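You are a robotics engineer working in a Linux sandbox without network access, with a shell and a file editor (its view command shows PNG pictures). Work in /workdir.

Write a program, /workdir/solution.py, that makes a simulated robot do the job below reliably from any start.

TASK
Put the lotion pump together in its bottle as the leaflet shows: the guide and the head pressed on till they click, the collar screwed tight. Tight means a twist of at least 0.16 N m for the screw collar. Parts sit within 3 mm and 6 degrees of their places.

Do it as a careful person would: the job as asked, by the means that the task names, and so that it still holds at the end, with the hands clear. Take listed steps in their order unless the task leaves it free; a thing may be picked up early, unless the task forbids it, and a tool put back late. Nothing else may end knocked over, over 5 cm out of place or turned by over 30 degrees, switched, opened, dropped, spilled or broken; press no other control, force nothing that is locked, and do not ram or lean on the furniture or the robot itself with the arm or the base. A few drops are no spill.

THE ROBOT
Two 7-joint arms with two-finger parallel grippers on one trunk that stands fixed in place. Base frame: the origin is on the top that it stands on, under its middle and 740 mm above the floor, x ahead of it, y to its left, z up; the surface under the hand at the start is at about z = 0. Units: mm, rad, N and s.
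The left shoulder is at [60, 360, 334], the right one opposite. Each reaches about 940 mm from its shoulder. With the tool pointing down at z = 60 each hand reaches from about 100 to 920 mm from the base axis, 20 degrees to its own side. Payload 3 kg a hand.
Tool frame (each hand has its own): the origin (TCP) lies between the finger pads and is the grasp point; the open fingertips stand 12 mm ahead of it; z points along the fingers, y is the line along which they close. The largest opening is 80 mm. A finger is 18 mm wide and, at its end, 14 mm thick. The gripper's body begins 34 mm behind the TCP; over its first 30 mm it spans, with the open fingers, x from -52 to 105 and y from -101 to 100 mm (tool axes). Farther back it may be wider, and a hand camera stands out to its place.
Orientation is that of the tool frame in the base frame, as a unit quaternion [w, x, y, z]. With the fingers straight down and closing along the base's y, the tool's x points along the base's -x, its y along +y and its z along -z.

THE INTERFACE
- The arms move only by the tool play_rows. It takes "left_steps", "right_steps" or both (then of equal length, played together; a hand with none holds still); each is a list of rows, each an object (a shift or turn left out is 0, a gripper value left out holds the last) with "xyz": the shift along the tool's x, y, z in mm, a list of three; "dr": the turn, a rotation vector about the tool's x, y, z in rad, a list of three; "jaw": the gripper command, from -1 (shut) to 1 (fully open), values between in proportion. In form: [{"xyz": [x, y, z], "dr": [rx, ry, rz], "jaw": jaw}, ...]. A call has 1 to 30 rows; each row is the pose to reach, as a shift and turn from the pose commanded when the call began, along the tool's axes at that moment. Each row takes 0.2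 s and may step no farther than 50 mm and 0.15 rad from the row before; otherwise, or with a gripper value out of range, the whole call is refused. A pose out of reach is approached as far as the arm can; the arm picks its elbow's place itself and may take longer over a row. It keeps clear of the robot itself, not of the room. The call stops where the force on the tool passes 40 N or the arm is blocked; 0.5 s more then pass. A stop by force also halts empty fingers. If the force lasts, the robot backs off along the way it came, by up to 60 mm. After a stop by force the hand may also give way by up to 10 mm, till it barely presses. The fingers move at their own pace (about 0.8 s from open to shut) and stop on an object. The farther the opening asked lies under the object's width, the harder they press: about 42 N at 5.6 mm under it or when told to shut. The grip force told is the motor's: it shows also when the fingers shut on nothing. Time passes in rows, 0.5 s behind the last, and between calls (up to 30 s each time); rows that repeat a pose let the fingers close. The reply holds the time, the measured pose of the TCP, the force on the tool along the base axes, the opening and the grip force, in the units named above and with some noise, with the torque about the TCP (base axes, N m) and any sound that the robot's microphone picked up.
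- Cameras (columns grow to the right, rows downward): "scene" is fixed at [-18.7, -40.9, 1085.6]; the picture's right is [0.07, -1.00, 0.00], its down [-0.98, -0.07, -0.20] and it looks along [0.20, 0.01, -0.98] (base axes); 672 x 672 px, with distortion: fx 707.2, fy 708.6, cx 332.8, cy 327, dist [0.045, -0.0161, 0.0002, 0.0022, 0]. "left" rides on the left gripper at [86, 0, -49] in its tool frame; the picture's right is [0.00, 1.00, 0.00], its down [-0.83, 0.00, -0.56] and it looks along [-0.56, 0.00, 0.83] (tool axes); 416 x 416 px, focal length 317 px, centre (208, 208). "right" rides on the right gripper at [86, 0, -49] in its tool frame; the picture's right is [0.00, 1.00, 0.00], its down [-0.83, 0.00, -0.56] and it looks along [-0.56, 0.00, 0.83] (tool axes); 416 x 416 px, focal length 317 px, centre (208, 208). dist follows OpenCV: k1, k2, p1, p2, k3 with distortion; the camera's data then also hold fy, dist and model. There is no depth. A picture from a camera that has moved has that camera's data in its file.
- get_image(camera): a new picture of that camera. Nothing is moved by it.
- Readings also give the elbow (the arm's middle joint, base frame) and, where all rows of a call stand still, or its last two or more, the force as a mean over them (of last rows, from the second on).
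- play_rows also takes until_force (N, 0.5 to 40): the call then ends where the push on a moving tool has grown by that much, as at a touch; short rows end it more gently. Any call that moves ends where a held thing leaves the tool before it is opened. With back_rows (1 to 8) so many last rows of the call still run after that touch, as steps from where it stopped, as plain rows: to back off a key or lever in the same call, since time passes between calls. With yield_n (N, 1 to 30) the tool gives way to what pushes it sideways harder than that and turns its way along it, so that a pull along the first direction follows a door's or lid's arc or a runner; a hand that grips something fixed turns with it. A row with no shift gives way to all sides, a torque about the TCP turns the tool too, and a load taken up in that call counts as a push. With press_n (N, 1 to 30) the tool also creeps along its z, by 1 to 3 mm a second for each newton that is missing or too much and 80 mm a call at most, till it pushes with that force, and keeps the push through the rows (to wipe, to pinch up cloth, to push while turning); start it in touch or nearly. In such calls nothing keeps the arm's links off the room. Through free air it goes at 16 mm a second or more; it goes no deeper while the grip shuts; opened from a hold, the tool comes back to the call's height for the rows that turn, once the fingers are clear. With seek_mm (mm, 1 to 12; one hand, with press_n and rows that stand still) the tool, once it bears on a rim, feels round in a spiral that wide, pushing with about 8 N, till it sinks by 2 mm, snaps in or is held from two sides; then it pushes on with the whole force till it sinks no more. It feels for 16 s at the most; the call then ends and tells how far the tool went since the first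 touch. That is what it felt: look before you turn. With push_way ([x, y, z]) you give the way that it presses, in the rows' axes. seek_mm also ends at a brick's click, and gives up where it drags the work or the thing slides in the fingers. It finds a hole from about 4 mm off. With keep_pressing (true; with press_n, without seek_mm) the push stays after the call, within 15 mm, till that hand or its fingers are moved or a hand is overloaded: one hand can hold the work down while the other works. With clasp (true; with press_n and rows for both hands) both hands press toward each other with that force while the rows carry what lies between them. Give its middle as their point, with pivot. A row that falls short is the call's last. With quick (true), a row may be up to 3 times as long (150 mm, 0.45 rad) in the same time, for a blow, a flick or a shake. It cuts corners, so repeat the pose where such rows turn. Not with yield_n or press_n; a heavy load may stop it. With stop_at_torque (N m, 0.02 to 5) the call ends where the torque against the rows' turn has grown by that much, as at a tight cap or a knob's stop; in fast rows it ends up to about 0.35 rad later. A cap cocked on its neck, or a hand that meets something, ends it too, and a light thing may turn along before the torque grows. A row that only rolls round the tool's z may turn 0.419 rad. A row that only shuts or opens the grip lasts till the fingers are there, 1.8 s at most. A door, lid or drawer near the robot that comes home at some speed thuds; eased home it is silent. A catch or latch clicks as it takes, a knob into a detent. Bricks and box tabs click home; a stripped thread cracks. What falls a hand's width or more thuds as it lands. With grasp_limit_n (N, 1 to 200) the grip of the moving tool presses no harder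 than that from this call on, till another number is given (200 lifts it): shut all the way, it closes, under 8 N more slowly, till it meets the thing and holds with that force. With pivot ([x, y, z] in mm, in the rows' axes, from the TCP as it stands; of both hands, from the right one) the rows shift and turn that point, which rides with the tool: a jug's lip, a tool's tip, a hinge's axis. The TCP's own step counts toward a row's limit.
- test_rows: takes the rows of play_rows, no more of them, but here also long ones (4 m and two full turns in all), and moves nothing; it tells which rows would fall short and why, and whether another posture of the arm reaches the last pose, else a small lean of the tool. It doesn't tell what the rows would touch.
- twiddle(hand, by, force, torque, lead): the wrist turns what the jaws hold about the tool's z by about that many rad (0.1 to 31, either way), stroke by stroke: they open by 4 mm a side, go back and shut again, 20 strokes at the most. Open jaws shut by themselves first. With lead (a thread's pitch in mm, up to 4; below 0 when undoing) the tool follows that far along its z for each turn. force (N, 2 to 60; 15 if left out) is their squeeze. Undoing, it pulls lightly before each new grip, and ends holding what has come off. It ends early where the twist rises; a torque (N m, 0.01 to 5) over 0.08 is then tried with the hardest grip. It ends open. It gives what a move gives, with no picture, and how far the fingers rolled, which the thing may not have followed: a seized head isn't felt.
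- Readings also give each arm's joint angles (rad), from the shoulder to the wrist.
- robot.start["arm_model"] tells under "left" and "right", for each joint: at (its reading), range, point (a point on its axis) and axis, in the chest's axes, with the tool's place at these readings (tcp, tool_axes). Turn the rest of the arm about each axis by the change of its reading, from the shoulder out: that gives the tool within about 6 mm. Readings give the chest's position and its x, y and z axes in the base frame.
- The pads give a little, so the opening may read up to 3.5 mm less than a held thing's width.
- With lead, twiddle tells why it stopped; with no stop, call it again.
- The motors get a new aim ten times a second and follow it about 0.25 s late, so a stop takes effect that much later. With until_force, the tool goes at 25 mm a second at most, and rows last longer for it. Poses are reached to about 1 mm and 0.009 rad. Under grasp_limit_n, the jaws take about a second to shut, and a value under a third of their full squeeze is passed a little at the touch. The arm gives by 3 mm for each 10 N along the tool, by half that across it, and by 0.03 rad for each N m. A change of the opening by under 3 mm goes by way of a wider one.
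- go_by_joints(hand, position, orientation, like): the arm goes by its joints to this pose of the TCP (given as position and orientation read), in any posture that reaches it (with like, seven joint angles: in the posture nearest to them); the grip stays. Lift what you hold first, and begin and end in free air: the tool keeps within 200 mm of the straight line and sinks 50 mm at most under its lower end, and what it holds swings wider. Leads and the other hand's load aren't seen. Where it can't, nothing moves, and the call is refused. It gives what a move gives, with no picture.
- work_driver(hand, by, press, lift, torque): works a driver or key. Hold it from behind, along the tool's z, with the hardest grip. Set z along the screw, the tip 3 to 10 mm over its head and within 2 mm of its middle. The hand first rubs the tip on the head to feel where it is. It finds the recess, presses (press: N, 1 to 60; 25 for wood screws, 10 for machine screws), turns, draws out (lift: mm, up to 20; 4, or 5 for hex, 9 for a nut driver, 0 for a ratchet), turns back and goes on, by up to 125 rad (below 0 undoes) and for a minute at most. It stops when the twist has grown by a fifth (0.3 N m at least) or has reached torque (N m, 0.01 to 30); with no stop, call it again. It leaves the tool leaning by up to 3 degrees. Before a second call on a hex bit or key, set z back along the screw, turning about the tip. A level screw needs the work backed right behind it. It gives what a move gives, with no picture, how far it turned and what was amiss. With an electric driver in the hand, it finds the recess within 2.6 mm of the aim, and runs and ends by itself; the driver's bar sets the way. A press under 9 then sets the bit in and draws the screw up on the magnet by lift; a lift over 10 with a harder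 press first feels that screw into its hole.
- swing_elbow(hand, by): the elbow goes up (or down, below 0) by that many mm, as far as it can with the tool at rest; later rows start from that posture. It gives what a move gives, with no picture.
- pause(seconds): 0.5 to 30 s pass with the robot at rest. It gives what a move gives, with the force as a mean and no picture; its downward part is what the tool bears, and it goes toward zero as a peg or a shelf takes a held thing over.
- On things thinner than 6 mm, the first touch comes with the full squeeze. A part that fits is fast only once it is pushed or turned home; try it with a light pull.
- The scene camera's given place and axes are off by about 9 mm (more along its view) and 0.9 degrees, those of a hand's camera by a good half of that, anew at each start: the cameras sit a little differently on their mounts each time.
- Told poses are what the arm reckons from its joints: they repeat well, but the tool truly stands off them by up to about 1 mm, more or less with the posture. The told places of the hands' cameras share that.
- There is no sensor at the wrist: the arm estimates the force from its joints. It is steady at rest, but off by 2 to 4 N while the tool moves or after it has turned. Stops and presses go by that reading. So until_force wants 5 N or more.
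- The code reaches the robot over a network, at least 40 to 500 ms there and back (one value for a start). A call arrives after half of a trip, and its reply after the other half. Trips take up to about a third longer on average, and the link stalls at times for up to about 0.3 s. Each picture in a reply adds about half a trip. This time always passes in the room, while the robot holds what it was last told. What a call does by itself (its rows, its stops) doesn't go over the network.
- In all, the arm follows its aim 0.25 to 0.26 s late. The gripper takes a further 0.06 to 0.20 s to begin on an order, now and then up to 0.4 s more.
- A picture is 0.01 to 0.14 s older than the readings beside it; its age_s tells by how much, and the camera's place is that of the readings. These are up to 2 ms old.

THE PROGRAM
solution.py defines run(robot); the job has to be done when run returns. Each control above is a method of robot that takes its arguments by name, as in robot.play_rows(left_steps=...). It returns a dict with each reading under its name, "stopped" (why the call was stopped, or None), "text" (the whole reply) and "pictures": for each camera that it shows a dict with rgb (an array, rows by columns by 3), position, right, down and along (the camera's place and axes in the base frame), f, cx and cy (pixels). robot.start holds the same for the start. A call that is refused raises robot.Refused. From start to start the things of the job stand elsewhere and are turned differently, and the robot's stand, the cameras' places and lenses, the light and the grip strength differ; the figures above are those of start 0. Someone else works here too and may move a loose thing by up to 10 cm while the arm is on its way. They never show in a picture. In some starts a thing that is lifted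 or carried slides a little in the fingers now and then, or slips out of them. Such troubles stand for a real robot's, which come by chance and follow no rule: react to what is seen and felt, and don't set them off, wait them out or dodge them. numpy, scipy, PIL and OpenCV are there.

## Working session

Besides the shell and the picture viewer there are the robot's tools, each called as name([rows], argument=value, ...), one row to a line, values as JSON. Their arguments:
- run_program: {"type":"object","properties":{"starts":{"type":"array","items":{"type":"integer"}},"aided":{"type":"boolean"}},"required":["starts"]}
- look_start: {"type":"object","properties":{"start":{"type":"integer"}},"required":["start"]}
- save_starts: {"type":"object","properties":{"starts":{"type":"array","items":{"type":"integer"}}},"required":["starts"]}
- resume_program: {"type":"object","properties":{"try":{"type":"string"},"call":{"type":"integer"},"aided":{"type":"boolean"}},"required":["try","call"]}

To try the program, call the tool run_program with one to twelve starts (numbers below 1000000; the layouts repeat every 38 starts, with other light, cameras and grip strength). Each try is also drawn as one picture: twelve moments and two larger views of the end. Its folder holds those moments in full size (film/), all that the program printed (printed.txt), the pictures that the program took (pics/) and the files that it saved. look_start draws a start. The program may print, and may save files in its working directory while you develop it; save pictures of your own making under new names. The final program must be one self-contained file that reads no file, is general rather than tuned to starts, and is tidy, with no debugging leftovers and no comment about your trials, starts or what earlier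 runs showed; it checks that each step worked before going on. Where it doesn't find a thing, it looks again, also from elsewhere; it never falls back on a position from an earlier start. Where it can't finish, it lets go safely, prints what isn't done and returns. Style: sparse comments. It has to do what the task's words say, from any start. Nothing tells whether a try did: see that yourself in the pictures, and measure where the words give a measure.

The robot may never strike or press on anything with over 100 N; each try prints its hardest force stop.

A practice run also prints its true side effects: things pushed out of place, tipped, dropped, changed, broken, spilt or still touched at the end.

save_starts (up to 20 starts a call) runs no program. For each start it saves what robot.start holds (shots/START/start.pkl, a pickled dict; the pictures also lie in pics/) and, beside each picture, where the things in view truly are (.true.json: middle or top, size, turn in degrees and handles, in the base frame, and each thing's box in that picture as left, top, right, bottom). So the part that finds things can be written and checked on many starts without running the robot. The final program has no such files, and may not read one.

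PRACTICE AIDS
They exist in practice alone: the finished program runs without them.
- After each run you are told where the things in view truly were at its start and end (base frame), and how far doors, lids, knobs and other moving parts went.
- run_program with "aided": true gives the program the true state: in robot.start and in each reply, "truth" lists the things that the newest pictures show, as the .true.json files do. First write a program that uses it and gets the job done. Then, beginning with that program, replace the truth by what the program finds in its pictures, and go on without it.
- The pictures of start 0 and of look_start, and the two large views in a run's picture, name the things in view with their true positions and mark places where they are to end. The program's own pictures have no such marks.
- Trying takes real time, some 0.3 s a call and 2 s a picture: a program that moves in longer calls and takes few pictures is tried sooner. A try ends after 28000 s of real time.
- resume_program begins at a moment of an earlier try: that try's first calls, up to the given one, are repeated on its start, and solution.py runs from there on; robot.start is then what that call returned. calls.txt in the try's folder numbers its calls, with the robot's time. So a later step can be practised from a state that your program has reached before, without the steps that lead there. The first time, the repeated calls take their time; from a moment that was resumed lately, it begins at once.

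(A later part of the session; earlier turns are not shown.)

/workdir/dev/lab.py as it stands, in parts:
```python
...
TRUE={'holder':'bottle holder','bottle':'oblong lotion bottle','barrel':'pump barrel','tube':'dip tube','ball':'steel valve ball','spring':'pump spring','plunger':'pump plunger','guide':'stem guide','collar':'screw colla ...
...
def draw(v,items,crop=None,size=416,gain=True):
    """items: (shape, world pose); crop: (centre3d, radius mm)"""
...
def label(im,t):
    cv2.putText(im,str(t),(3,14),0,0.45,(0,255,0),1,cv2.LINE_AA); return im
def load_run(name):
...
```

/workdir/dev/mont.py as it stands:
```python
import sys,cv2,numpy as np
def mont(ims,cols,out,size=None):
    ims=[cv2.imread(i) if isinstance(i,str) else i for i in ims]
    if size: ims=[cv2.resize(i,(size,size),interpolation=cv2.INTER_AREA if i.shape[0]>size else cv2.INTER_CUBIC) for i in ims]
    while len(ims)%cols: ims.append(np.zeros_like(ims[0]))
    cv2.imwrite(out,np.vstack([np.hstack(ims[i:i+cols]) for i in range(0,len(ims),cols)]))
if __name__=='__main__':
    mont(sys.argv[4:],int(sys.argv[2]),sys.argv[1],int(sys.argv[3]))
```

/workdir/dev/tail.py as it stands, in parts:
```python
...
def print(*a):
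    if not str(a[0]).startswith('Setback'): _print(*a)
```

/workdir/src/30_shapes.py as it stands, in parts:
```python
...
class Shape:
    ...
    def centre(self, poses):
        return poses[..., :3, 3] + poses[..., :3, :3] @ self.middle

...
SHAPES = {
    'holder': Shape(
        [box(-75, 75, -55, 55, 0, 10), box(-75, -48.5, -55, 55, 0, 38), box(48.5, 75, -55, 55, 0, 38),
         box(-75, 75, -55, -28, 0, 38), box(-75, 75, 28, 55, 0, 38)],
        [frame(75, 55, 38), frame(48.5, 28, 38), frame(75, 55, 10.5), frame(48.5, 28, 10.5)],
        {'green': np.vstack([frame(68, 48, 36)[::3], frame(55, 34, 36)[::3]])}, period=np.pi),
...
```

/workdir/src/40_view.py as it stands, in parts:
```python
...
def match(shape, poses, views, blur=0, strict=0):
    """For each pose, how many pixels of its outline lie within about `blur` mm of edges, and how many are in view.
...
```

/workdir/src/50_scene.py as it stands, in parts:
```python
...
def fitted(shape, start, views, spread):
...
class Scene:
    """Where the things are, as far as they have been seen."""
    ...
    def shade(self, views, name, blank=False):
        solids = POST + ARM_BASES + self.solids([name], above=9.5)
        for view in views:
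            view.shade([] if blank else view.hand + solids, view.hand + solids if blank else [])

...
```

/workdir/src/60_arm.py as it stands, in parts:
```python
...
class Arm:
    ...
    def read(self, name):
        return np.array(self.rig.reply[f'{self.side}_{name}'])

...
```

```bash
cd /workdir && cat src/60_arm.py src/50_scene.py; cat dev/tail.py
```

```text
# Moving

class Arm:
    def __init__(self, rig, side):
        self.rig, self.side = rig, side
        self.chain = Chain(rig.reply['arm_model'][side], rig.reply['chest position'])
        self.outward = np.sign(self.chain.shoulder[1])
        self.rest = np.array([-0.4 * self.outward, -0.7, 0.9 * self.outward, 2.1, 0, 1.5, 0]) * self.chain.signs
        self.mount, self.aim, self.haven = CAMERA, self.T, self.T
        self.part = self.held = self.source = None
        self.dead_ends = []

    def read(self, name):
        return np.array(self.rig.reply[f'{self.side}_{name}'])

    @property
    def q(self):
        return self.read('joint angles')

    @property
    def opening(self):
        return float(self.read('opening'))

    @property
    def twist(self):
        return self.read('torque')[2]

    @property
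    def T(self):
        return pose(Rotation.from_quat(np.roll(self.read('orientation'), -1)).as_matrix(), self.read('position'))

    @property
    def tip(self):
        """The fingers and what they hold, as spheres."""
        load = np.pad(apply(self.held, SHAPES[self.part].corners), ((0, 0), (0, 1))) if self.part else np.zeros((0, 4))
        return np.vstack([fingers(self.opening), load])

    def as_solids(self, q):
        upper, fore, _, tool = self.chain.frames(q)
        hinge = pose(about(2, q[0] * self.chain.signs[0]) @ about(0, np.pi / 2), self.chain.shoulder)
        return ([cylinder(100, 130, 390, *self.chain.shoulder[:2])] + placed(hinge, [cylinder(100, -165, 165)])
                + placed(upper, [cylinder(105, -316, 0, -82.5), box(-110, 90, -140, 140, -90, 90)])
                + placed(fore, [box(-90, 90, -150, 150, -384, 90)]) + placed(tool, [box(-90, 140, -135, 135, -320, 40)])
                + (placed(tool @ self.held, SHAPES[self.part].solids) if self.part else []))

    def clearance(self, q, solids, tip):
        upper, fore, _, tool = self.chain.frames(q)
        hand = np.vstack([PALM, tip])
        room = np.minimum.reduce([gap(solids, tool, hand), gap(solids, fore, WRIST) - 5, gap(solids, upper, ELBOW) - 5,
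                                  tool[..., 0, 3] + 100, fore[..., 0, 3] + 200])
        hinge = about(2, q[..., 0] * self.chain.signs[0])[..., None, :, 1]
        body = np.concatenate([carried(upper, SHOULDER), self.chain.shoulder + hinge * [[-70], [70]]], -2)
        near = np.concatenate([carried(tool, hand), carried(fore, WRIST[:5])], -2)
        sizes = np.r_[hand[:, 3], WRIST[:5, 3]][:, None] + np.r_[SHOULDER[:, 3], 62, 62]
        return np.minimum(room, (norm(near[..., None, :] - body[..., None, :, :]) - sizes).min((-1, -2)) - 15)

    def strain(self, q):
        """How awkward postures are: twisted, or close to a limit or a singularity."""
        slack = np.maximum(np.minimum(q - self.chain.low, self.chain.high - q) * [1, 1, 1, 2, 1, 1, 1] - 0.06, 1e-4)
        return (0.12 * q[..., 2] ** 2 + 0.08 * q[..., 4] ** 2 + (0.08 / slack).max(-1)
                + 4 * np.maximum(1.05 - q[..., 3], 0) + 0.5 * np.maximum(np.abs(q[..., 1]) - 1, 0)
                + 6 * np.maximum(np.abs(q[..., 0] + q[..., 2]) - 2.8, 0))

    def plan(self, paths, solids, tip, margin=0.7, keep=5):
        """For each short path of tool poses, the best posture to begin it in and its cost."""
        if len(paths) > 120:
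            halves = [self.plan(half, solids, tip, margin, keep) for half in np.array_split(paths, 2)]
            return [np.concatenate(values) for values in zip(*halves)]
        postures, costs = np.zeros((len(paths), 7)), np.full(len(paths), np.inf)
        q, index = self.chain.postures(paths[:, 0])
        travel = 0.12 * np.abs(q - self.q).max(-1, initial=0) + sum(norm(q - end) < 0.8 for end in self.dead_ends)
        order = np.lexsort((self.strain(q) + travel, index))
        rank = np.arange(len(order)) - np.searchsorted(index[order], index[order])
        order = order[np.isin(rank, [0, 2, 5, 9, 14, 20, 28, 38][:keep])]
        first, index, travel = q[order], index[order], travel[order]
        q, worst = first, np.zeros(len(first))
        for step in range(paths.shape[1]):
            if step:
                q = self.chain.follow(q, paths[index, step])
            worst = np.maximum(worst, self.strain(q))
            fine = worst < 4
            fine[fine] = self.clearance(q[fine], solids, tip) > (margin if step else max(margin, 6))
            q, first, index, travel, worst = (v[fine] for v in (q, first, index, travel, worst))
        for k in np.argsort(-worst - travel):
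            postures[index[k]], costs[index[k]] = first[k], worst[k] + travel[k]
        return postures, costs

    def can_slide(self, poses, solids):
        """Which of the nearby poses the tool can move to from where it is."""
        q = self.chain.follow(np.tile(self.q, (len(poses), 1)), poses, 5)
        fine = self.strain(q) < 5
        fine[fine] = self.clearance(q[fine], solids, self.tip) > 6
        return fine

    def route(self, goal, solids, margin=22):
        """Postures leading to the goal, clear all the way: straight, or through two growing trees."""
        start, tip, chance = self.q, self.tip, self.rig.chance
        ends = self.clearance(np.array([start, goal]), solids, tip)

        def advance(a, b):
            """The last posture that is clear on the line from a to b."""
            q = np.linspace(a, b, int(np.abs(b - a).max() / 0.03) + 3)
            leeway = ends - 2 + margin ** 2 / 5 * np.abs(q[:, None] - [start, goal]).max(-1)
            return q[np.cumprod(self.clearance(q, solids, tip)[1:] > np.minimum(margin, leeway.min(-1))[1:]).sum()]

        def free(a, b):
            return np.allclose(advance(a, b), b)

        if free(start, goal):
            return [goal]
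        trees = [[[start]], [[goal]]]
        for tree in trees:
            T = self.chain.tool(tree[0][0])
            for way in (EZ, -T[:3, 2], unit(EZ + EX), EX):
                path = tree[0]
                for rise in (40, 90, 150, 220):
                    q = self.chain.follow(path[-1], shift(*way * rise) @ T, 5)
                    if not (self.chain.slack(q) > 0.03 and free(path[-1], q)):
                        break
                    path = path + [q]
                    tree.append(path)
        pairs = sorted(itertools.product(*trees), key=lambda pair: len(pair[0] + pair[1]))
        found = next((a + b[::-1] for a, b in pairs if free(a[-1], b[-1])), None)
        for attempt in range(0 if found else 700):
            aim = chance.dirichlet([0.5, 0.5, 0.3]) @ [start, goal, self.rest] + chance.normal(0, 0.25 + attempt / 900, 7)
            aim = aim.clip(self.chain.low + 0.1, self.chain.high - 0.1)
            for tree in trees[::1 - 2 * (attempt % 2)]:
                path = tree[np.argmin(norm((np.array([p[-1] for p in tree]) - aim) * [3, 3, 3, 3, 1, 1, 1]))]
                aim = advance(path[-1], aim)
                tree.append(path + [aim])
            if np.allclose(trees[0][-1][-1], trees[1][-1][-1]):
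                found = trees[0][-1] + trees[1][-1][-2::-1]
                break
        if not found and margin > 4:
            return self.route(goal, solids, margin / 2.7)
        if not found:
            self.dead_ends.append(goal)
            raise Trouble('no clear way for the arm')
        kept = [0]
        while kept[-1] < len(found) - 1:
            here = kept[-1]
            kept.append(next(k for k in range(len(found) - 1, here, -1) if k == here + 1 or free(found[here], found[k])))
        return [found[k] for k in kept[1:]]

    def go(self, goal, solids):
        if np.abs(goal - self.q).max() > 0.004:
            for q in self.route(goal, solids):
                self.swing(q)
        self.haven = self.aim

    def swing(self, goal):
        """A straight move in joint space, in legs short enough for the robot to take them as they are."""
        line = self.chain.tool(np.linspace(self.q, goal, 21))[:, :3, 3]
        if (norm(line - np.linspace(line[0], line[-1], 21)).max() > 120
                or line[:, 2].min() < min(line[0, 2], line[-1, 2]) - 30):
            self.swing((self.q + goal) / 2)
            return self.swing(goal)
        T = self.chain.tool(goal)
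        try:
            reply = self.rig.call('go_by_joints', hand=self.side, position=T[:3, 3].tolist(), like=goal.tolist(),
                                  orientation=np.roll(Rotation.from_matrix(T[:3, :3]).as_quat(), 1).tolist())
        except Refusal:
            if np.abs(goal - self.q).max() > 0.5:
                self.swing((self.q + goal) / 2)
                return self.swing(goal)
            return self.move(T)
        self.aim = self.haven = T
        if reply['stopped']:
            self.aim = self.haven = self.T
            self.dead_ends.append(goal)
            raise Trouble(f"a move was stopped ({reply['stopped']})")

    def play(self, rows, **options):
        return self.rig.call('play_rows', **{f'{self.side}_steps': rows}, **options)

    def rows(self, T, stride=20, pace=0.12):
        step = inv(self.aim) @ T
        d, w = step[:3, 3], turn_of(step[:3, :3])
        count = min(int(max(norm(d) / stride, norm(w) / pace)) + 1, 30)
        return [{'xyz': (d * k / count).tolist(), 'dr': (w * k / count).tolist()} for k in range(1, count + 1)]

    def can_reach(self, T):
        return 'fall short' not in self.rig.call('test_rows', **{f'{self.side}_steps': self.rows(T)})['text']

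    def move(self, T, stride=20, pace=0.12, **stops):
        """A straight move of the tool to the pose T; tells whether one of the stops ended it."""
        reply = self.play(self.rows(T, stride, pace), **stops)
        miss, short = self.T[:3, 3] - T[:3, 3], 'out of reach' in reply['text']
        self.aim = self.T if reply['stopped'] or short else shift(*miss[:2] / 4) @ T
        if reply['stopped'] and not stops or short and norm(pose_gap(self.T, T)) > 2:
            raise Trouble(f"a move fell short ({reply['stopped'] or 'out of reach'})")
        return bool(reply['stopped'])

    def lift(self, height, stride=20):
        self.move(shift(z=height) @ self.aim, stride)

    def rise(self, solids, most):
        heights = np.arange(15, most + 1, 15)
        self.lift((heights * np.cumprod(self.can_slide(raised(self.aim, *heights), solids))).max())
        self.haven = self.aim

    def withdraw(self, solids, back=-EZ):
        """Takes the hand out of a tight place: upward, or more along the tool's way `back` where it would catch."""
        ways = unit(np.linspace(EZ, self.aim[:3, :3] @ back, 5))
        paths = pose(p=ways[:, None] * np.arange(4, 43, 2)[:, None]) @ self.aim
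        risk = np.exp(-gap(solids, paths, np.vstack([PALM, self.tip]))).sum(1)
        self.haven = paths[np.argmin(risk + 0.1 * np.arange(5) - 5 * self.can_slide(paths[:, -1], solids)), -1]
        self.move(self.haven)
        self.rise(solids, 45)

    def grip(self, opening):
        self.play([{'jaw': float(np.clip(opening / 40 - 1, -1, 1))}])
        return self.opening


# Finding things

GRID = np.dstack(np.meshgrid(np.arange(-60, 721, 4), np.arange(-720, 721, 4), 0, indexing='ij')).astype(np.float32)
FIXTURES = ('holder', 'large board', 'small board', 'leaflet')


def tint(shape, poses, views):
    """For each pose, the share of its spots that show their colour."""
    votes, count = np.zeros((2, len(poses)))
    for view, (tone, spots) in itertools.product(views, shape.spots.items()):
        there = carried(inv(view.T) @ poses, spots)
        pixels = view.pixel(there)
        seen = view.sees(there, pixels) / len(spots)
        votes += (seen * view.at(view.tone(tone), pixels)).sum(-1)
        count += seen.sum(-1)
    return votes / (count + 0.3)


def merit_of(shape, views, strict=0):
    def merit(poses, blur):
        found, total = match(shape, poses, views, blur, strict)
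        return found * (0.3 + tint(shape, poses, views)) if shape.finish == 'shiny' else found - 0.2 * total
    return merit


def fitted(shape, start, views, spread):
    spread = np.array(spread)
    T = climb(merit_of(shape, views), np.array([start] * 2), shape.middle, spread, max(spread) * 0.6 ** np.arange(5))[0]
    T = eased(shape, T, views, spread)
    if not shape.period:
        T[:3, :3] = turn_onto(start[:3, 2], T[:3, 2]) @ start[:3, :3]
    return T


def eased(shape, T, views, spread):
    x = settle(lambda x: [(view, shape, inv(view.T) @ nudged(T, x, shape.middle), 0.2) for view in views], spread)
    return nudged(T, x, shape.middle)


def standard(name, T):
    """Of the poses that look alike, the one whose x is level; the spring has no top end, so its foot is the lower one."""
    if name == 'spring' and T[2, 2] < -0.5:
        T = T @ pose(about(0, np.pi), SHAPES[name].height * EZ)
    return T if SHAPES[name].period else T @ pose(about(2, -np.arctan2(T[2, 0], T[2, 1] + 1e-3)))


def varied(shape, poses, count, crowd=1):
    """The first poses, with no more than `crowd` of them at one place."""
    centres, kept = shape.centre(poses), []
    for k, centre in enumerate(centres):
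        if len(kept) < count and (norm(centres[kept] - centre) < 15).sum() < crowd:
            kept.append(k)
    return poses[kept]


class Scene:
    """Where the things are, as far as they have been seen."""

    def __init__(self):
        self.where, self.barren = {}, []

    def solids(self, but=(), above=0):
        """The things' solids, without the fixtures' slabs that do not reach a given height."""
        return [(T @ S, half, radius) for name, T in self.where.items() if name not in but
                for S, half, radius in SHAPES[name].solids if name not in FIXTURES or S[2, 3] + half[2] > above]

    def ground(self, points, name):
        slabs = [] if name in FIXTURES else [solid for solid in self.solids(set(SHAPES) - set(FIXTURES[:3])) if not solid[2]]
        return np.maximum(101 - first_hit(slabs, points * [1, 1, 0] + 100 * EZ, -EZ, -1), 0)

    def rested(self, name, poses):
        hull = carried(poses, SHAPES[name].hull)
        return pose(p=(self.ground(hull, name) - hull[..., 2]).max(-1)[..., None] * EZ) @ poses

    def shade(self, views, name, blank=False):
        solids = POST + ARM_BASES + self.solids([name], above=9.5)
        for view in views:
            view.shade([] if blank else view.hand + solids, view.hand + solids if blank else [])

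    def guesses(self, name, views):
        """For each way that the thing can rest, poses at which the pictures agree on its colours."""
        shape, plans = SHAPES[name], {}
        ground = self.ground(GRID, name)

        def plan(tone, height):
            if (tone, height) not in plans:
                points, votes, count = GRID + np.float32((ground[..., None] + height) * EZ), 0, 0.7
                for view in views:
                    there = carried(np.float32(inv(view.T)), points.reshape(-1, 3))
                    pixels = view.pixel(there)
                    seen = view.sees(there, pixels)
                    votes, count = votes + seen * np.float32(view.at(view.tone(tone), pixels)), count + seen
                plans[tone, height] = (votes / count * (count > 2)).reshape(ground.shape)
            return plans[tone, height]

        for turns in shape.postures():
            poses, scores = [], []
            for T in turns:
                score = np.mean([np.roll(plan(tone, 4 * z), (-x, -y), (0, 1)) for tone, spots in shape.spots.items()
                                 for x, y, z in np.round(apply(T, spots) / 4).astype(int)], 0)
                peaks = np.where(score >= maximum_filter(score, 3) - 0.2 / len(turns), score, 0).ravel()
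                best = np.argsort(-peaks)[:30 + 600 // len(turns)]
                poses.append(pose(p=GRID.reshape(-1, 3)[best]) @ T)
                scores.append(peaks[best])
            scores = np.concatenate(scores)
            yield self.rested(name, np.concatenate(poses)[scores >= 0.3 * scores.max()])

    def around(self, name, T):
        shape = SHAPES[name]
        steps = np.arange(-10, 11, 1.25 if shape.size < 10 else 2.5)
        places = pose(p=shape.centre(T) + list(itertools.product(steps, steps, [0])))
        return [self.rested(name, (places[:, None] @ turns).reshape(-1, 4, 4)) for turns in shape.postures()] + [T[None]]

    def search(self, name, views, near=None, blur=4.5):
        """Candidate poses of a thing and their likeness, the best first."""
        shape, candidates = SHAPES[name], []
        self.shade(views, name, blank=True)
        merit = merit_of(shape, views, strict=name not in FIXTURES)
        blurs = min(blur, shape.size / 4) * np.array([1, 1, 0.6, 0.6, 0.3, 0.3])
        lean = 0 if name in FIXTURES + ('ball',) else 0.08
        spread = np.array([1, 1, 0, 0, 0, 0]) * (2 + shape.size / 30) + [0, 0, 0, lean, lean, min(0.1, 6 / shape.size)]
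        for poses in [*self.guesses(name, views), *([] if near is None else self.around(name, near))]:
            poses = varied(shape, poses[np.argsort(-self.likeness(name, poses, views, blurs[0]))], 20, crowd=5)
            candidates.append(climb(lambda P, blur: merit(self.rested(name, P), blur), poses, shape.middle, spread, blurs, 24))
        poses = self.rested(name, np.concatenate(candidates))
        scores = self.likeness(name, poses, views) * (0.96 + 0.04 * poses[:, 2, 2])
        if near is not None:
            scores *= ramp(norm(shape.centre(poses) - shape.centre(near)), 400, 10)
        return poses[np.argsort(-scores)], -np.sort(-scores)

    def likeness(self, name, poses, views, blur=0):
        shape = SHAPES[name]
        found, total = match(shape, poses, views, blur, strict=1.3)
        score = found / (total + 4 * shape.size)
        if 'edgy' not in shape.spots:
            score *= ramp(tint(shape, poses, views), -0.05, 0.35)
        if name not in FIXTURES:
            others = self.solids([name], above=9.5) + POST + ARM_BASES
            score *= ramp(distance(others, carried(poses, np.vstack([shape.hull, shape.middle / 2]))).min(-1), -7, -2)
        for part, place in self.barren:
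            score *= np.where((part == name) & (norm(shape.centre(poses) - place) < 12), 0.6, 1)
        return score

    def refine(self, name, T, views):
        """The pose near T that fits the pictures best, at a resting tilt if that fits about as well."""
        shape = SHAPES[name]
        self.shade(views, name)
        free = np.array([2, 2, 2, 0.06, 0.06, 0.06])
        if name not in FIXTURES + ('ball',):
            T = fitted(shape, T, views, free)
        ups = np.concatenate([shape.rests[:, 2], shape.rests[:, 2] @ about(2, shape.period)])
        if not shape.period:
            ups = norm(ups[:, :2])[:, None] * unit(T[2, :3] * [1, 1, 0]) + ups * EZ
        tilt = np.cross(T[:3, :3] @ ups[np.argmax(ups @ T[2, :3])], EZ)
        level = fitted(shape, self.rested(name, nudged(T, np.r_[ORIGIN, tilt], shape.middle)), views, free * [1, 1, 0.2, 0, 0, 0.5])
        merits = merit_of(shape, views)(np.array([level, T]), 0)
        return level if merits[0] > merits[1] * (0.8 + norm(tilt)) else T




# ---- development tail
import pickle, time, traceback, base64
np.set_printoptions(precision=1, suppress=True, linewidth=220)
TRUE={'holder':'bottle holder','bottle':'oblong lotion bottle','barrel':'pump barrel','tube':'dip tube','ball':'steel valve ball','spring':'pump spring','plunger':'pump plunger','guide':'stem guide','collar':'screw collar','head':'pump head','leaflet':'lotion pump leaflet','small board':'small pump parts board','large board':'large pump parts board'}
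class Dev:
    n=0; depth=0; truth={}; views=[]; job=None; lines=[]; pics=0
def log(*a, out=False):
    j=Dev.job
    line=f"{Dev.n:4d} {j.reply['clock']:6.1f} "+'  '*Dev.depth+' '.join(str(x) for x in a)
    open('log.txt','a').write(line+'\n')
    if out: print(line)
def brief(x):
    if isinstance(x,Arm): return x.side
    if isinstance(x,Hold): return f'Hold({x.cost:.1f},{x.arm.side},w{x.width},at{x.grasp[:3,3]},z{x.grasp[:3,2].round(2).tolist()})'
    if isinstance(x,np.ndarray) and x.shape==(4,4): return f'T{x[:3,3]}tilt{np.degrees(np.arccos(x[2,2].clip(-1,1))):.1f}'
    if isinstance(x,np.ndarray) and x.size>8: return f'arr{x.shape}'
    if isinstance(x,View): return f'v{x.k}'
    if isinstance(x,(list,tuple)): return '['+','.join(brief(v) for v in x[:6])+']'
    if isinstance(x,(float,np.floating)): return f'{x:.2f}'
    return str(x)
def traced(cls,name,after=None,quiet=False):
    f=getattr(cls,name,None)
    if f is None: return
    def g(self,*a,**k):
        if not quiet: log(name,*[brief(v) for v in a])
        Dev.depth+=1
        try: r=f(self,*a,**k)
        except Trouble as t:
            if not getattr(t,'told',0): t.told=1; log('TROUBLE',name,t,out=True)
            raise
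        finally: Dev.depth-=1
        if r is not None or quiet: log('=',name,*([brief(v) for v in a] if quiet else []),'->',brief(r))
        if after: after(self,r,*a)
        return r
    setattr(cls,name,g)
def err(name,T):
    t=Dev.truth.get(TRUE[name])
    if not t: return ''
    h=apply(T,SHAPES[name].hull); c=(h.min(0)+h.max(0))/2
    if name=='head': c=apply(T,[20.5,0,12])
    return f"{name} err{c-np.array(t['centre'])} z{t['foot_top_z']} age{Dev.n-t['n']}"
_call=Rig.call
def call(self,name,**k):
    Dev.n+=1
    try: r=_call(self,name,**k)
    except Trouble as t:
        if 'refused' in str(t): Dev.n-=1; log('REFUSED',str(t)[:200])
        raise
    for t in r.get('truth') or []:
        if name=='get_image': Dev.truth[t['name']]={**t,'n':Dev.n}
    if name=='play_rows':
        arm=self.arms['right_steps' in k]; rows=k[arm.side+'_steps']
        log('.',arm.side[0],len(rows),'jaw' if 'jaw' in rows[0] else '',{a:b for a,b in k.items() if 'steps' not in a} or '',arm.T[:3,3],'F',arm.read('ft_force'),'M',arm.read('torque').round(2).tolist(),'o',arm.opening,(r['stopped'] or '').replace('stopped in ','STOP ').replace(': the force on the tool changed by as much',' F')[:45],r.get('heard') or '','SHORT '+[l for l in r['text'].splitlines() if 'short' in l][0][-90:] if 'short' in r['text'] else '')
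    elif name=='test_rows': log('test',r['text'][:150])
    elif name!='get_image':
        arm=self.arms[k.get('hand')=='right']
        log('.',name,arm.side[0],arm.T[:3,3],'dq',round(np.abs(arm.q-k['like']).max(),3) if 'like' in k else '','o',arm.opening,r['stopped'] or '',r.get('heard') or '')
    if r.get('heard'): log('HEARD',r['heard'],out='snap' not in str(r['heard']))
    return r
Rig.call=call
_look=Rig.look
def look(self,arm):
    v=_look(self,arm); v.k=Dev.pics; Dev.pics+=1
    Dev.views.append(dict(side=arm.side,pic={**self.reply['pictures'][arm.side],'rgb':cv2.imencode('.png',v.rgb)[1]},opening=arm.opening,q=arm.q,n=Dev.n,part=arm.part,held=arm.held,where=dict(self.scene.where),stack=list(self.stack),truth=self.reply.get('truth')))
    log('look',f'v{v.k}')
    return v
Rig.look=look
def after_survey(self,r,*a):
    for n,T in self.scene.where.items(): log('   ',n,brief(T),err(n,T))
def after_stroke(s,r,arm,*a):
    if r and s.turned>10 and s.reply.get('truth'):
        s.call('get_image',camera=arm.side); log('YAWS',[(n,round(Dev.truth[TRUE[n]]['yaw'],1),round(Dev.truth[TRUE[n]]['centre'][2],2)) for n in('collar','bottle','holder')])
    if r and (s.turned>10 or r>.2): log('TWIST',round(r,2),'turned',round(s.turned,1))
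def after_aim(self,r,arm,*a):
    log('   ',err(arm.part,arm.T@arm.held),'|',err(PARTS[arm.part].onto,self.scene.where[PARTS[arm.part].onto]),'held',brief(arm.held))
traced(Rig,'survey',after_survey); traced(Rig,'inspect'); traced(Rig,'locate',lambda s,r,n:r and log('   ',err(n,s.scene.where[n])))
traced(Job,'take_aim',after_aim)
for n in 'clear_holder make_room pick hover set_down let_go feed press insert screw recover finish release withdraw put_away'.split(): traced(Job,n)
traced(Job,'verify',lambda s,r,*a:log('VER',a[0],brief(list(s.note)))); traced(Job,'stroke',after_stroke)
for n in 'gauge still_there find_stack lower seated'.split(): traced(Job,n,quiet=True)
traced(Job,'fetch')
_fetch=Job.fetch
def fetch(self,name,*a):
    pickle.dump(dict(where=self.scene.where,stack=self.stack,leads=self.leads,mounts=[a.mount for a in self.arms],busy=self.busy and self.busy.side,surveys=self.surveys),open(f'state_{Dev.n}_{name}.pkl','wb'))
    return _fetch(self,name,*a)
Job.fetch=fetch
_init=Rig.__init__
def init(self,robot):
    if 'arm_model' not in robot.start: robot.start['arm_model']=MODEL; robot.start.setdefault('chest position',[0,0,334])
    if 'left_position' not in robot.start: robot.start.update(robot.pause(seconds=0.5)); Dev.n+=1
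    Dev.job=self; _init(self,robot)
    if STATE:
        s=pickle.loads(base64.b64decode(STATE))
        Dev.resume='head' if 'collar' in s['stack'] else ''
        self.scene.where,self.stack,self.leads,self.surveys=s['where'],s['stack'],s['leads'],s['surveys']
        for a,m in zip(self.arms,s['mounts']):
            a.mount=m
            if a.side==s['busy']: self.busy=a
        self.wake=lambda:None
        def once(): del self.survey
        self.survey=once
Rig.__init__=init
_work=Job.work
def work(self):
    while len(self.steps[0])==2 and 'head' in Dev.resume or self.steps[0][-1] in self.stack: self.steps.pop(0)
    _work(self)
Job.work=work
Dev.resume=''
_run=run
def run(robot):
    t=time.time()
    try: _run(robot)
    except Exception: print(traceback.format_exc()[-900:])
    finally:
        pickle.dump((Dev.views,[a.mount for a in Dev.job.arms]),open('views.pkl','wb'))
        log('END',Dev.job.stack[-1],f'{time.time()-t:.0f}s real',Dev.pics,'pics',__import__('resource').getrusage(0).ru_maxrss//1024,'MB',out=True)

_print=print
def print(*a):
    if not str(a[0]).startswith('Setback'): _print(*a)
```

```bash
cd /workdir && grep -n "" runs/044_start82/printed.txt | sed -n '1,200p' | cut -c1-220 | grep -n -i -A60 "spring" | head -120
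```

```text
1:1: 212  325.9     TROUBLE pick the spring is no longer where it was seen
2:2: 255  403.9     TROUBLE make_room there is no way to take the spring
3:3: 273  464.6     TROUBLE pick the spring is no longer where it was seen
4:4: 323  560.4     TROUBLE pick the arm cannot get at the spring that way
5:5: 333  578.9     TROUBLE make_room there is no way to take the spring
6-6:The pump is assembled.
7-7: 586  974.3 END head 1606s real 143 pics 373 MB
```

```bash
cd /workdir && awk '$1>=190 && $1<=360' runs/044_start82/log.txt | grep -v "^ *[0-9]* *[0-9.]* *\. \|look v" | grep -v "    \(holder\|large\|small\|leaflet\|bottle\|barrel\|tube\|ball\|collar\|head\|guide\|plunger\)" | cut -c1-200
```

```text
 191  295.3   feed left T[ 224.  -113.   174.1]tilt179.9 5
 192  296.7   = feed -> True
 192  296.7   let_go left
 195  300.1 verify ball
 197  301.5   = find_stack [v54] -> True
 197  301.5 VER ball [2.13,0]
 197  301.5 fetch spring
 197  301.5   locate spring
 197  301.5     inspect spring T[ 116.  -245.7    0.4]tilt2.7
 205  311.2     = inspect -> [0.32,T[ 116.2 -244.    -1.1]tilt0.0]
 205  311.2   = locate -> True
 205  311.2       spring err[ 0.1 -0.1 -1.1] z[0.0, 40.0] age0
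 205  311.2   pick spring Hold(3.1,left,w18.5,at[ 3.  -5.2 34. ],z[-0.28, 0.48, -0.83])
 210  323.1     test every row is in reach
 212  325.9     TROUBLE pick the spring is no longer where it was seen
 212  325.9 recover
 214  329.1 fetch spring
 214  329.1   locate spring
 214  329.1     survey
 250  386.9         spring T[ 115.7 -245.4    0.8]tilt4.7 spring err[ 0.7 -0.2  0.7] z[0.0, 40.0] age0
 250  386.9     inspect spring T[ 115.7 -245.4    0.8]tilt4.7
 255  403.9     = inspect -> [0.29,T[ 115.6 -244.    -0.2]tilt0.0]
 255  403.9   = locate -> True
 255  403.9       spring err[-0.4  0.  -0.2] z[0.0, 40.0] age0
 255  403.9   make_room spring
 255  403.9     TROUBLE make_room there is no way to take the spring
 255  403.9 recover
 256  431.7 fetch spring
 256  431.7   locate spring
 256  431.7     inspect spring T[ 115.6 -244.    -0.2]tilt0.0
 262  438.1     = inspect -> [0.39,T[ 116.4 -244.     0.2]tilt0.0]
 262  438.1   = locate -> True
 262  438.1       spring err[0.5 0.  0.2] z[0.0, 40.0] age0
 262  438.1   pick spring Hold(6.1,left,w18.5,at[ 1.   5.9 34. ],z[-0.1, -0.55, -0.83])
 271  461.9     test every row is in reach
 273  464.6     TROUBLE pick the spring is no longer where it was seen
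 273  464.6 recover
 275  467.5 fetch spring
 275  467.5   locate spring
 275  467.5     survey
 309  526.1         spring T[ 115.9 -244.     0.1]tilt0.7 spring err[ 0.1 -0.1  0.1] z[0.0, 40.0] age0
 309  526.1     inspect spring T[ 115.9 -244.     0.1]tilt0.7
 315  543.4     = inspect -> [0.37,T[ 116.4 -243.8    0.3]tilt0.0]
 315  543.4   = locate -> True
 315  543.4       spring err[0.4 0.2 0.3] z[0.0, 40.0] age0
 315  543.4   pick spring Hold(6.8,left,w18.5,at[-0.5 -1.9 48. ],z[-0.1, -0.37, -0.92])
 323  560.4     test left hand would fall short: row 2, 3 (row 2: the arm would meet the robot's body; short by 9.0 mm and 0.0 rad; no clear posture reaches the last pose 
 323  560.4     TROUBLE pick the arm cannot get at the spring that way
 323  560.4 recover
 325  562.4 fetch spring
 325  562.4   locate spring
 325  562.4     inspect spring T[ 116.4 -243.8    0.3]tilt0.0
 333  578.9     = inspect -> [0.23,T[ 116.  -244.5   -0. ]tilt0.0]
 333  578.9   = locate -> True
 333  578.9       spring err[-0.  -0.4 -0. ] z[0.0, 40.0] age0
 333  578.9   make_room spring
 333  578.9     TROUBLE make_room there is no way to take the spring
 333  578.9 recover
 334  604.8 fetch spring
 334  604.8   locate spring
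 334  604.8     inspect spring T[ 116.  -244.5   -0. ]tilt0.0
 340  612.0     = inspect -> [0.26,T[ 116.  -244.2   -0.3]tilt0.0]
 340  612.0   = locate -> True
 340  612.0       spring err[ 0.  -0.1 -0.3] z[0.0, 40.0] age0
 340  612.0   pick spring Hold(10.5,left,w18.5,at[ 1.   5.9 34. ],z[-0.1, -0.55, -0.83])
 346  625.9     test every row is in reach
 353  634.1 = fetch -> left
 353  634.1 insert left
 353  634.1   hover left arr(24, 4, 4) 36.00 arr(24,)
 357  650.2   = hover -> 14
 357  650.2   take_aim left
```

```bash
cd /workdir && awk '($1>=205 && $1<=212)||($1>=262&&$1<=273)||($1>=340&&$1<=353)' runs/044_start82/log.txt | grep "look v"; cat dev/v.py; cat dev/lab.py
```

```text
 205  311.2       look v56
 209  323.1     look v57
 212  325.9     look v58
 262  438.1       look v76
 270  461.9     look v77
 273  464.6     look v78
 340  612.0       look v99
 345  625.9     look v100
 348  628.6     look v101
exec(open('/workdir/dev/lab.py').read())
V=load_run(sys.argv[1])
ims=[label(draw(V[int(k)],[]),k) for k in sys.argv[2:]]
while len(ims)%3: ims.append(0*ims[0])
cv2.imwrite('/tmp/a.png',np.vstack([np.hstack(ims[i:i+3]) for i in range(0,len(ims),3)]))
for k in sys.argv[2:]:
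    print(k,{n.split()[-1]:(np.round(t['centre']).tolist(),round(t['yaw'])) for n,t in V[int(k)].truth.items() if n.split()[-1] in('bottle','head','holder')})
import sys,pickle,glob,time
sys.path.insert(0,'/workdir/dev')
from mont import mont
for f in sorted(glob.glob('/workdir/src/*.py')): exec(compile(open(f).read(),f,'exec'))
np.set_printoptions(precision=2,suppress=True,linewidth=200)
TRUE={'holder':'bottle holder','bottle':'oblong lotion bottle','barrel':'pump barrel','tube':'dip tube','ball':'steel valve ball','spring':'pump spring','plunger':'pump plunger','guide':'stem guide','collar':'screw collar','head':'pump head','leaflet':'lotion pump leaflet','small board':'small pump parts board','large board':'large pump parts board'}
SETS=[0,1,2,3,4,5,6,7,8,9,10,11,13,14,15,16,20,23,26,27,30,31,33,36,100,103]
class FakeArm:
    def __init__(s,side): s.side=side; s.mount=CAMERA.copy()
def load(s,cal=True):
    raw,truth=pickle.load(open(f'/workdir/data/{s}.pkl','rb'))
    arms={h:FakeArm(h) for h in('left','right')}
    if cal:
        try:
            for h,m in pickle.load(open(f'/workdir/data/mount{s}.pkl','rb')).items(): arms[h].mount=m
        except FileNotFoundError: pass
    views=[]
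    for x in raw:
        v=View(arms[x['side']],x['pic'],x['opening']); v.tag=x['tag']; v.truth={t['name']:t for t in x.get('truth') or []}; v.q=x.get('q'); views.append(v)
    first=dict(truth)
    for v in views[::-1]: first.update(v.truth)
    return arms,views,first
def true_pose(n,t):
    c=np.array(t['centre']); y=np.radians(t['yaw']); z=t['foot_top_z'][0]
    if n=='leaflet': return pose(about(2,y+np.pi/2),[c[0],c[1],0])@shift(-96.5)
    T=pose(about(2,y),[c[0],c[1],z])
    return T@shift(-20.5) if n=='head' else T
def draw(v,items,crop=None,size=416,gain=True):
    """items: (shape, world pose); crop: (centre3d, radius mm)"""
    im=v.rgb[...,::-1].astype(np.float32)
    c=v.centre; k=size/416
    if crop is not None:
        p=apply(inv(v.T),crop[0]); c=v.pixel(p); k=size/(2*crop[1]*v.focus/max(p[2],20))
    M=np.array([[k,0,size/2-k*c.real],[0,k,size/2-k*c.imag]])
    im=cv2.warpAffine(im,M,(size,size),flags=cv2.INTER_CUBIC)
    im=(255*(im/max(np.quantile(im,0.99),30)).clip(0,1)**0.7).astype(np.uint8).copy()
    for i,(sh,T) in enumerate(items):
        _,px,n,l=(a[0] for a in v.trace(sh,(inv(v.T)@T)[None]))
        for p,nn,ll in zip(px,n,l):
            if ll>0:
                q=(p-c)*k+size/2*(1+1j); d=nn*1j*min(ll*k*0.25,4)
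                cv2.line(im,(int((q-d).real*16),int((q-d).imag*16)),(int((q+d).real*16),int((q+d).imag*16)),[(0,0,255),(255,0,255),(0,255,255)][i%3],1,cv2.LINE_AA,4)
    return im
def label(im,t):
    cv2.putText(im,str(t),(3,14),0,0.45,(0,255,0),1,cv2.LINE_AA); return im
def load_run(name):
    d=glob.glob(f'/workdir/runs/{name}*')[0] if '_' not in name else f'/workdir/runs/{name.replace("_","_start")}'
    raw,mounts=pickle.load(open(d+'/views.pkl','rb'))
    arms={h:FakeArm(h) for h in('left','right')}
    for a,m in zip(arms.values(),mounts): a.mount=m
    class Lazy(dict):
        def __missing__(s,k):
            x=raw[k]; v=View(arms[x['side']],{**x['pic'],'rgb':cv2.imdecode(x['pic']['rgb'],1)},x['opening'])
            v.k,v.n,v.where,v.stack,v.part,v.held,v.q=k,x['n'],x['where'],x['stack'],x['part'],x['held'],x['q']; v.truth={t['name']:t for t in x['truth'] or []}
            if v.part: v.hand+=placed(v.tool@v.held,SHAPES[v.part].solids)
            s[k]=v; return v
    V=Lazy(); V.raw=raw; V.dir=d
    return V
```

```bash
cd /workdir && cat > dev/c82.py <<'E'
exec(open('/workdir/dev/lab.py').read())
V=load_run(sys.argv[1]); name=sys.argv[2]
ims=[]
for k in map(int,sys.argv[3:]):
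    v=V[k]; sc=Scene(); sc.where=dict(v.where); sh=SHAPES[name]
    sc.shade([v],name)
    poses=np.array([fitted(sh,sc.where[name],[v],[r,r,0,0,0,0]) for r in (0.8,5)])
    print(k,match(sh,poses,[v],strict=1),poses[:,:3,3],v.truth.get(TRUE[name],{}).get('centre'))
    ims.append(label(draw(v,[(sh,P) for P in poses],crop=(sh.centre(poses[0]),45)),k))
while len(ims)%3: ims.append(0*ims[0])
cv2.imwrite('/tmp/a.png',np.vstack([np.hstack(ims[i:i+3]) for i in range(0,len(ims),3)]))
E
python3 dev/c82.py 044_82 spring 57 58 77 78 100 101
```

```text
57 (array([94.62, 90.73]), array([333.16, 333.12])) [[ 115.43 -245.49   -1.06]
 [ 115.42 -245.51   -1.06]] [116.0, -244.0, 20.0]
58 (array([18.31, 26.23]), array([382.44, 386.55])) [[ 115.43 -244.47   -1.06]
 [ 115.97 -243.39   -1.06]] [116.0, -244.0, 20.0]
77 (array([107.39, 107.37]), array([339.  , 338.96])) [[ 116.34 -243.65    0.2 ]
 [ 116.33 -243.67    0.2 ]] [116.0, -244.0, 20.0]
78 (array([ -6.08, -10.69]), array([378.75, 378.78])) [[ 115.81 -245.14    0.2 ]
 [ 115.86 -245.14    0.2 ]] [116.0, -244.0, 20.0]
100 (array([110.04, 110.04]), array([333.87, 333.86])) [[ 115.47 -245.2    -0.28]
 [ 115.46 -245.21   -0.28]] [116.0, -244.0, 20.0]
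101 (array([59.3, -2.5]), array([406.75, 389.31])) [[ 116.19 -241.42   -0.28]
 [ 115.68 -246.17   -0.28]] [116.0, -244.0, 20.0]
```

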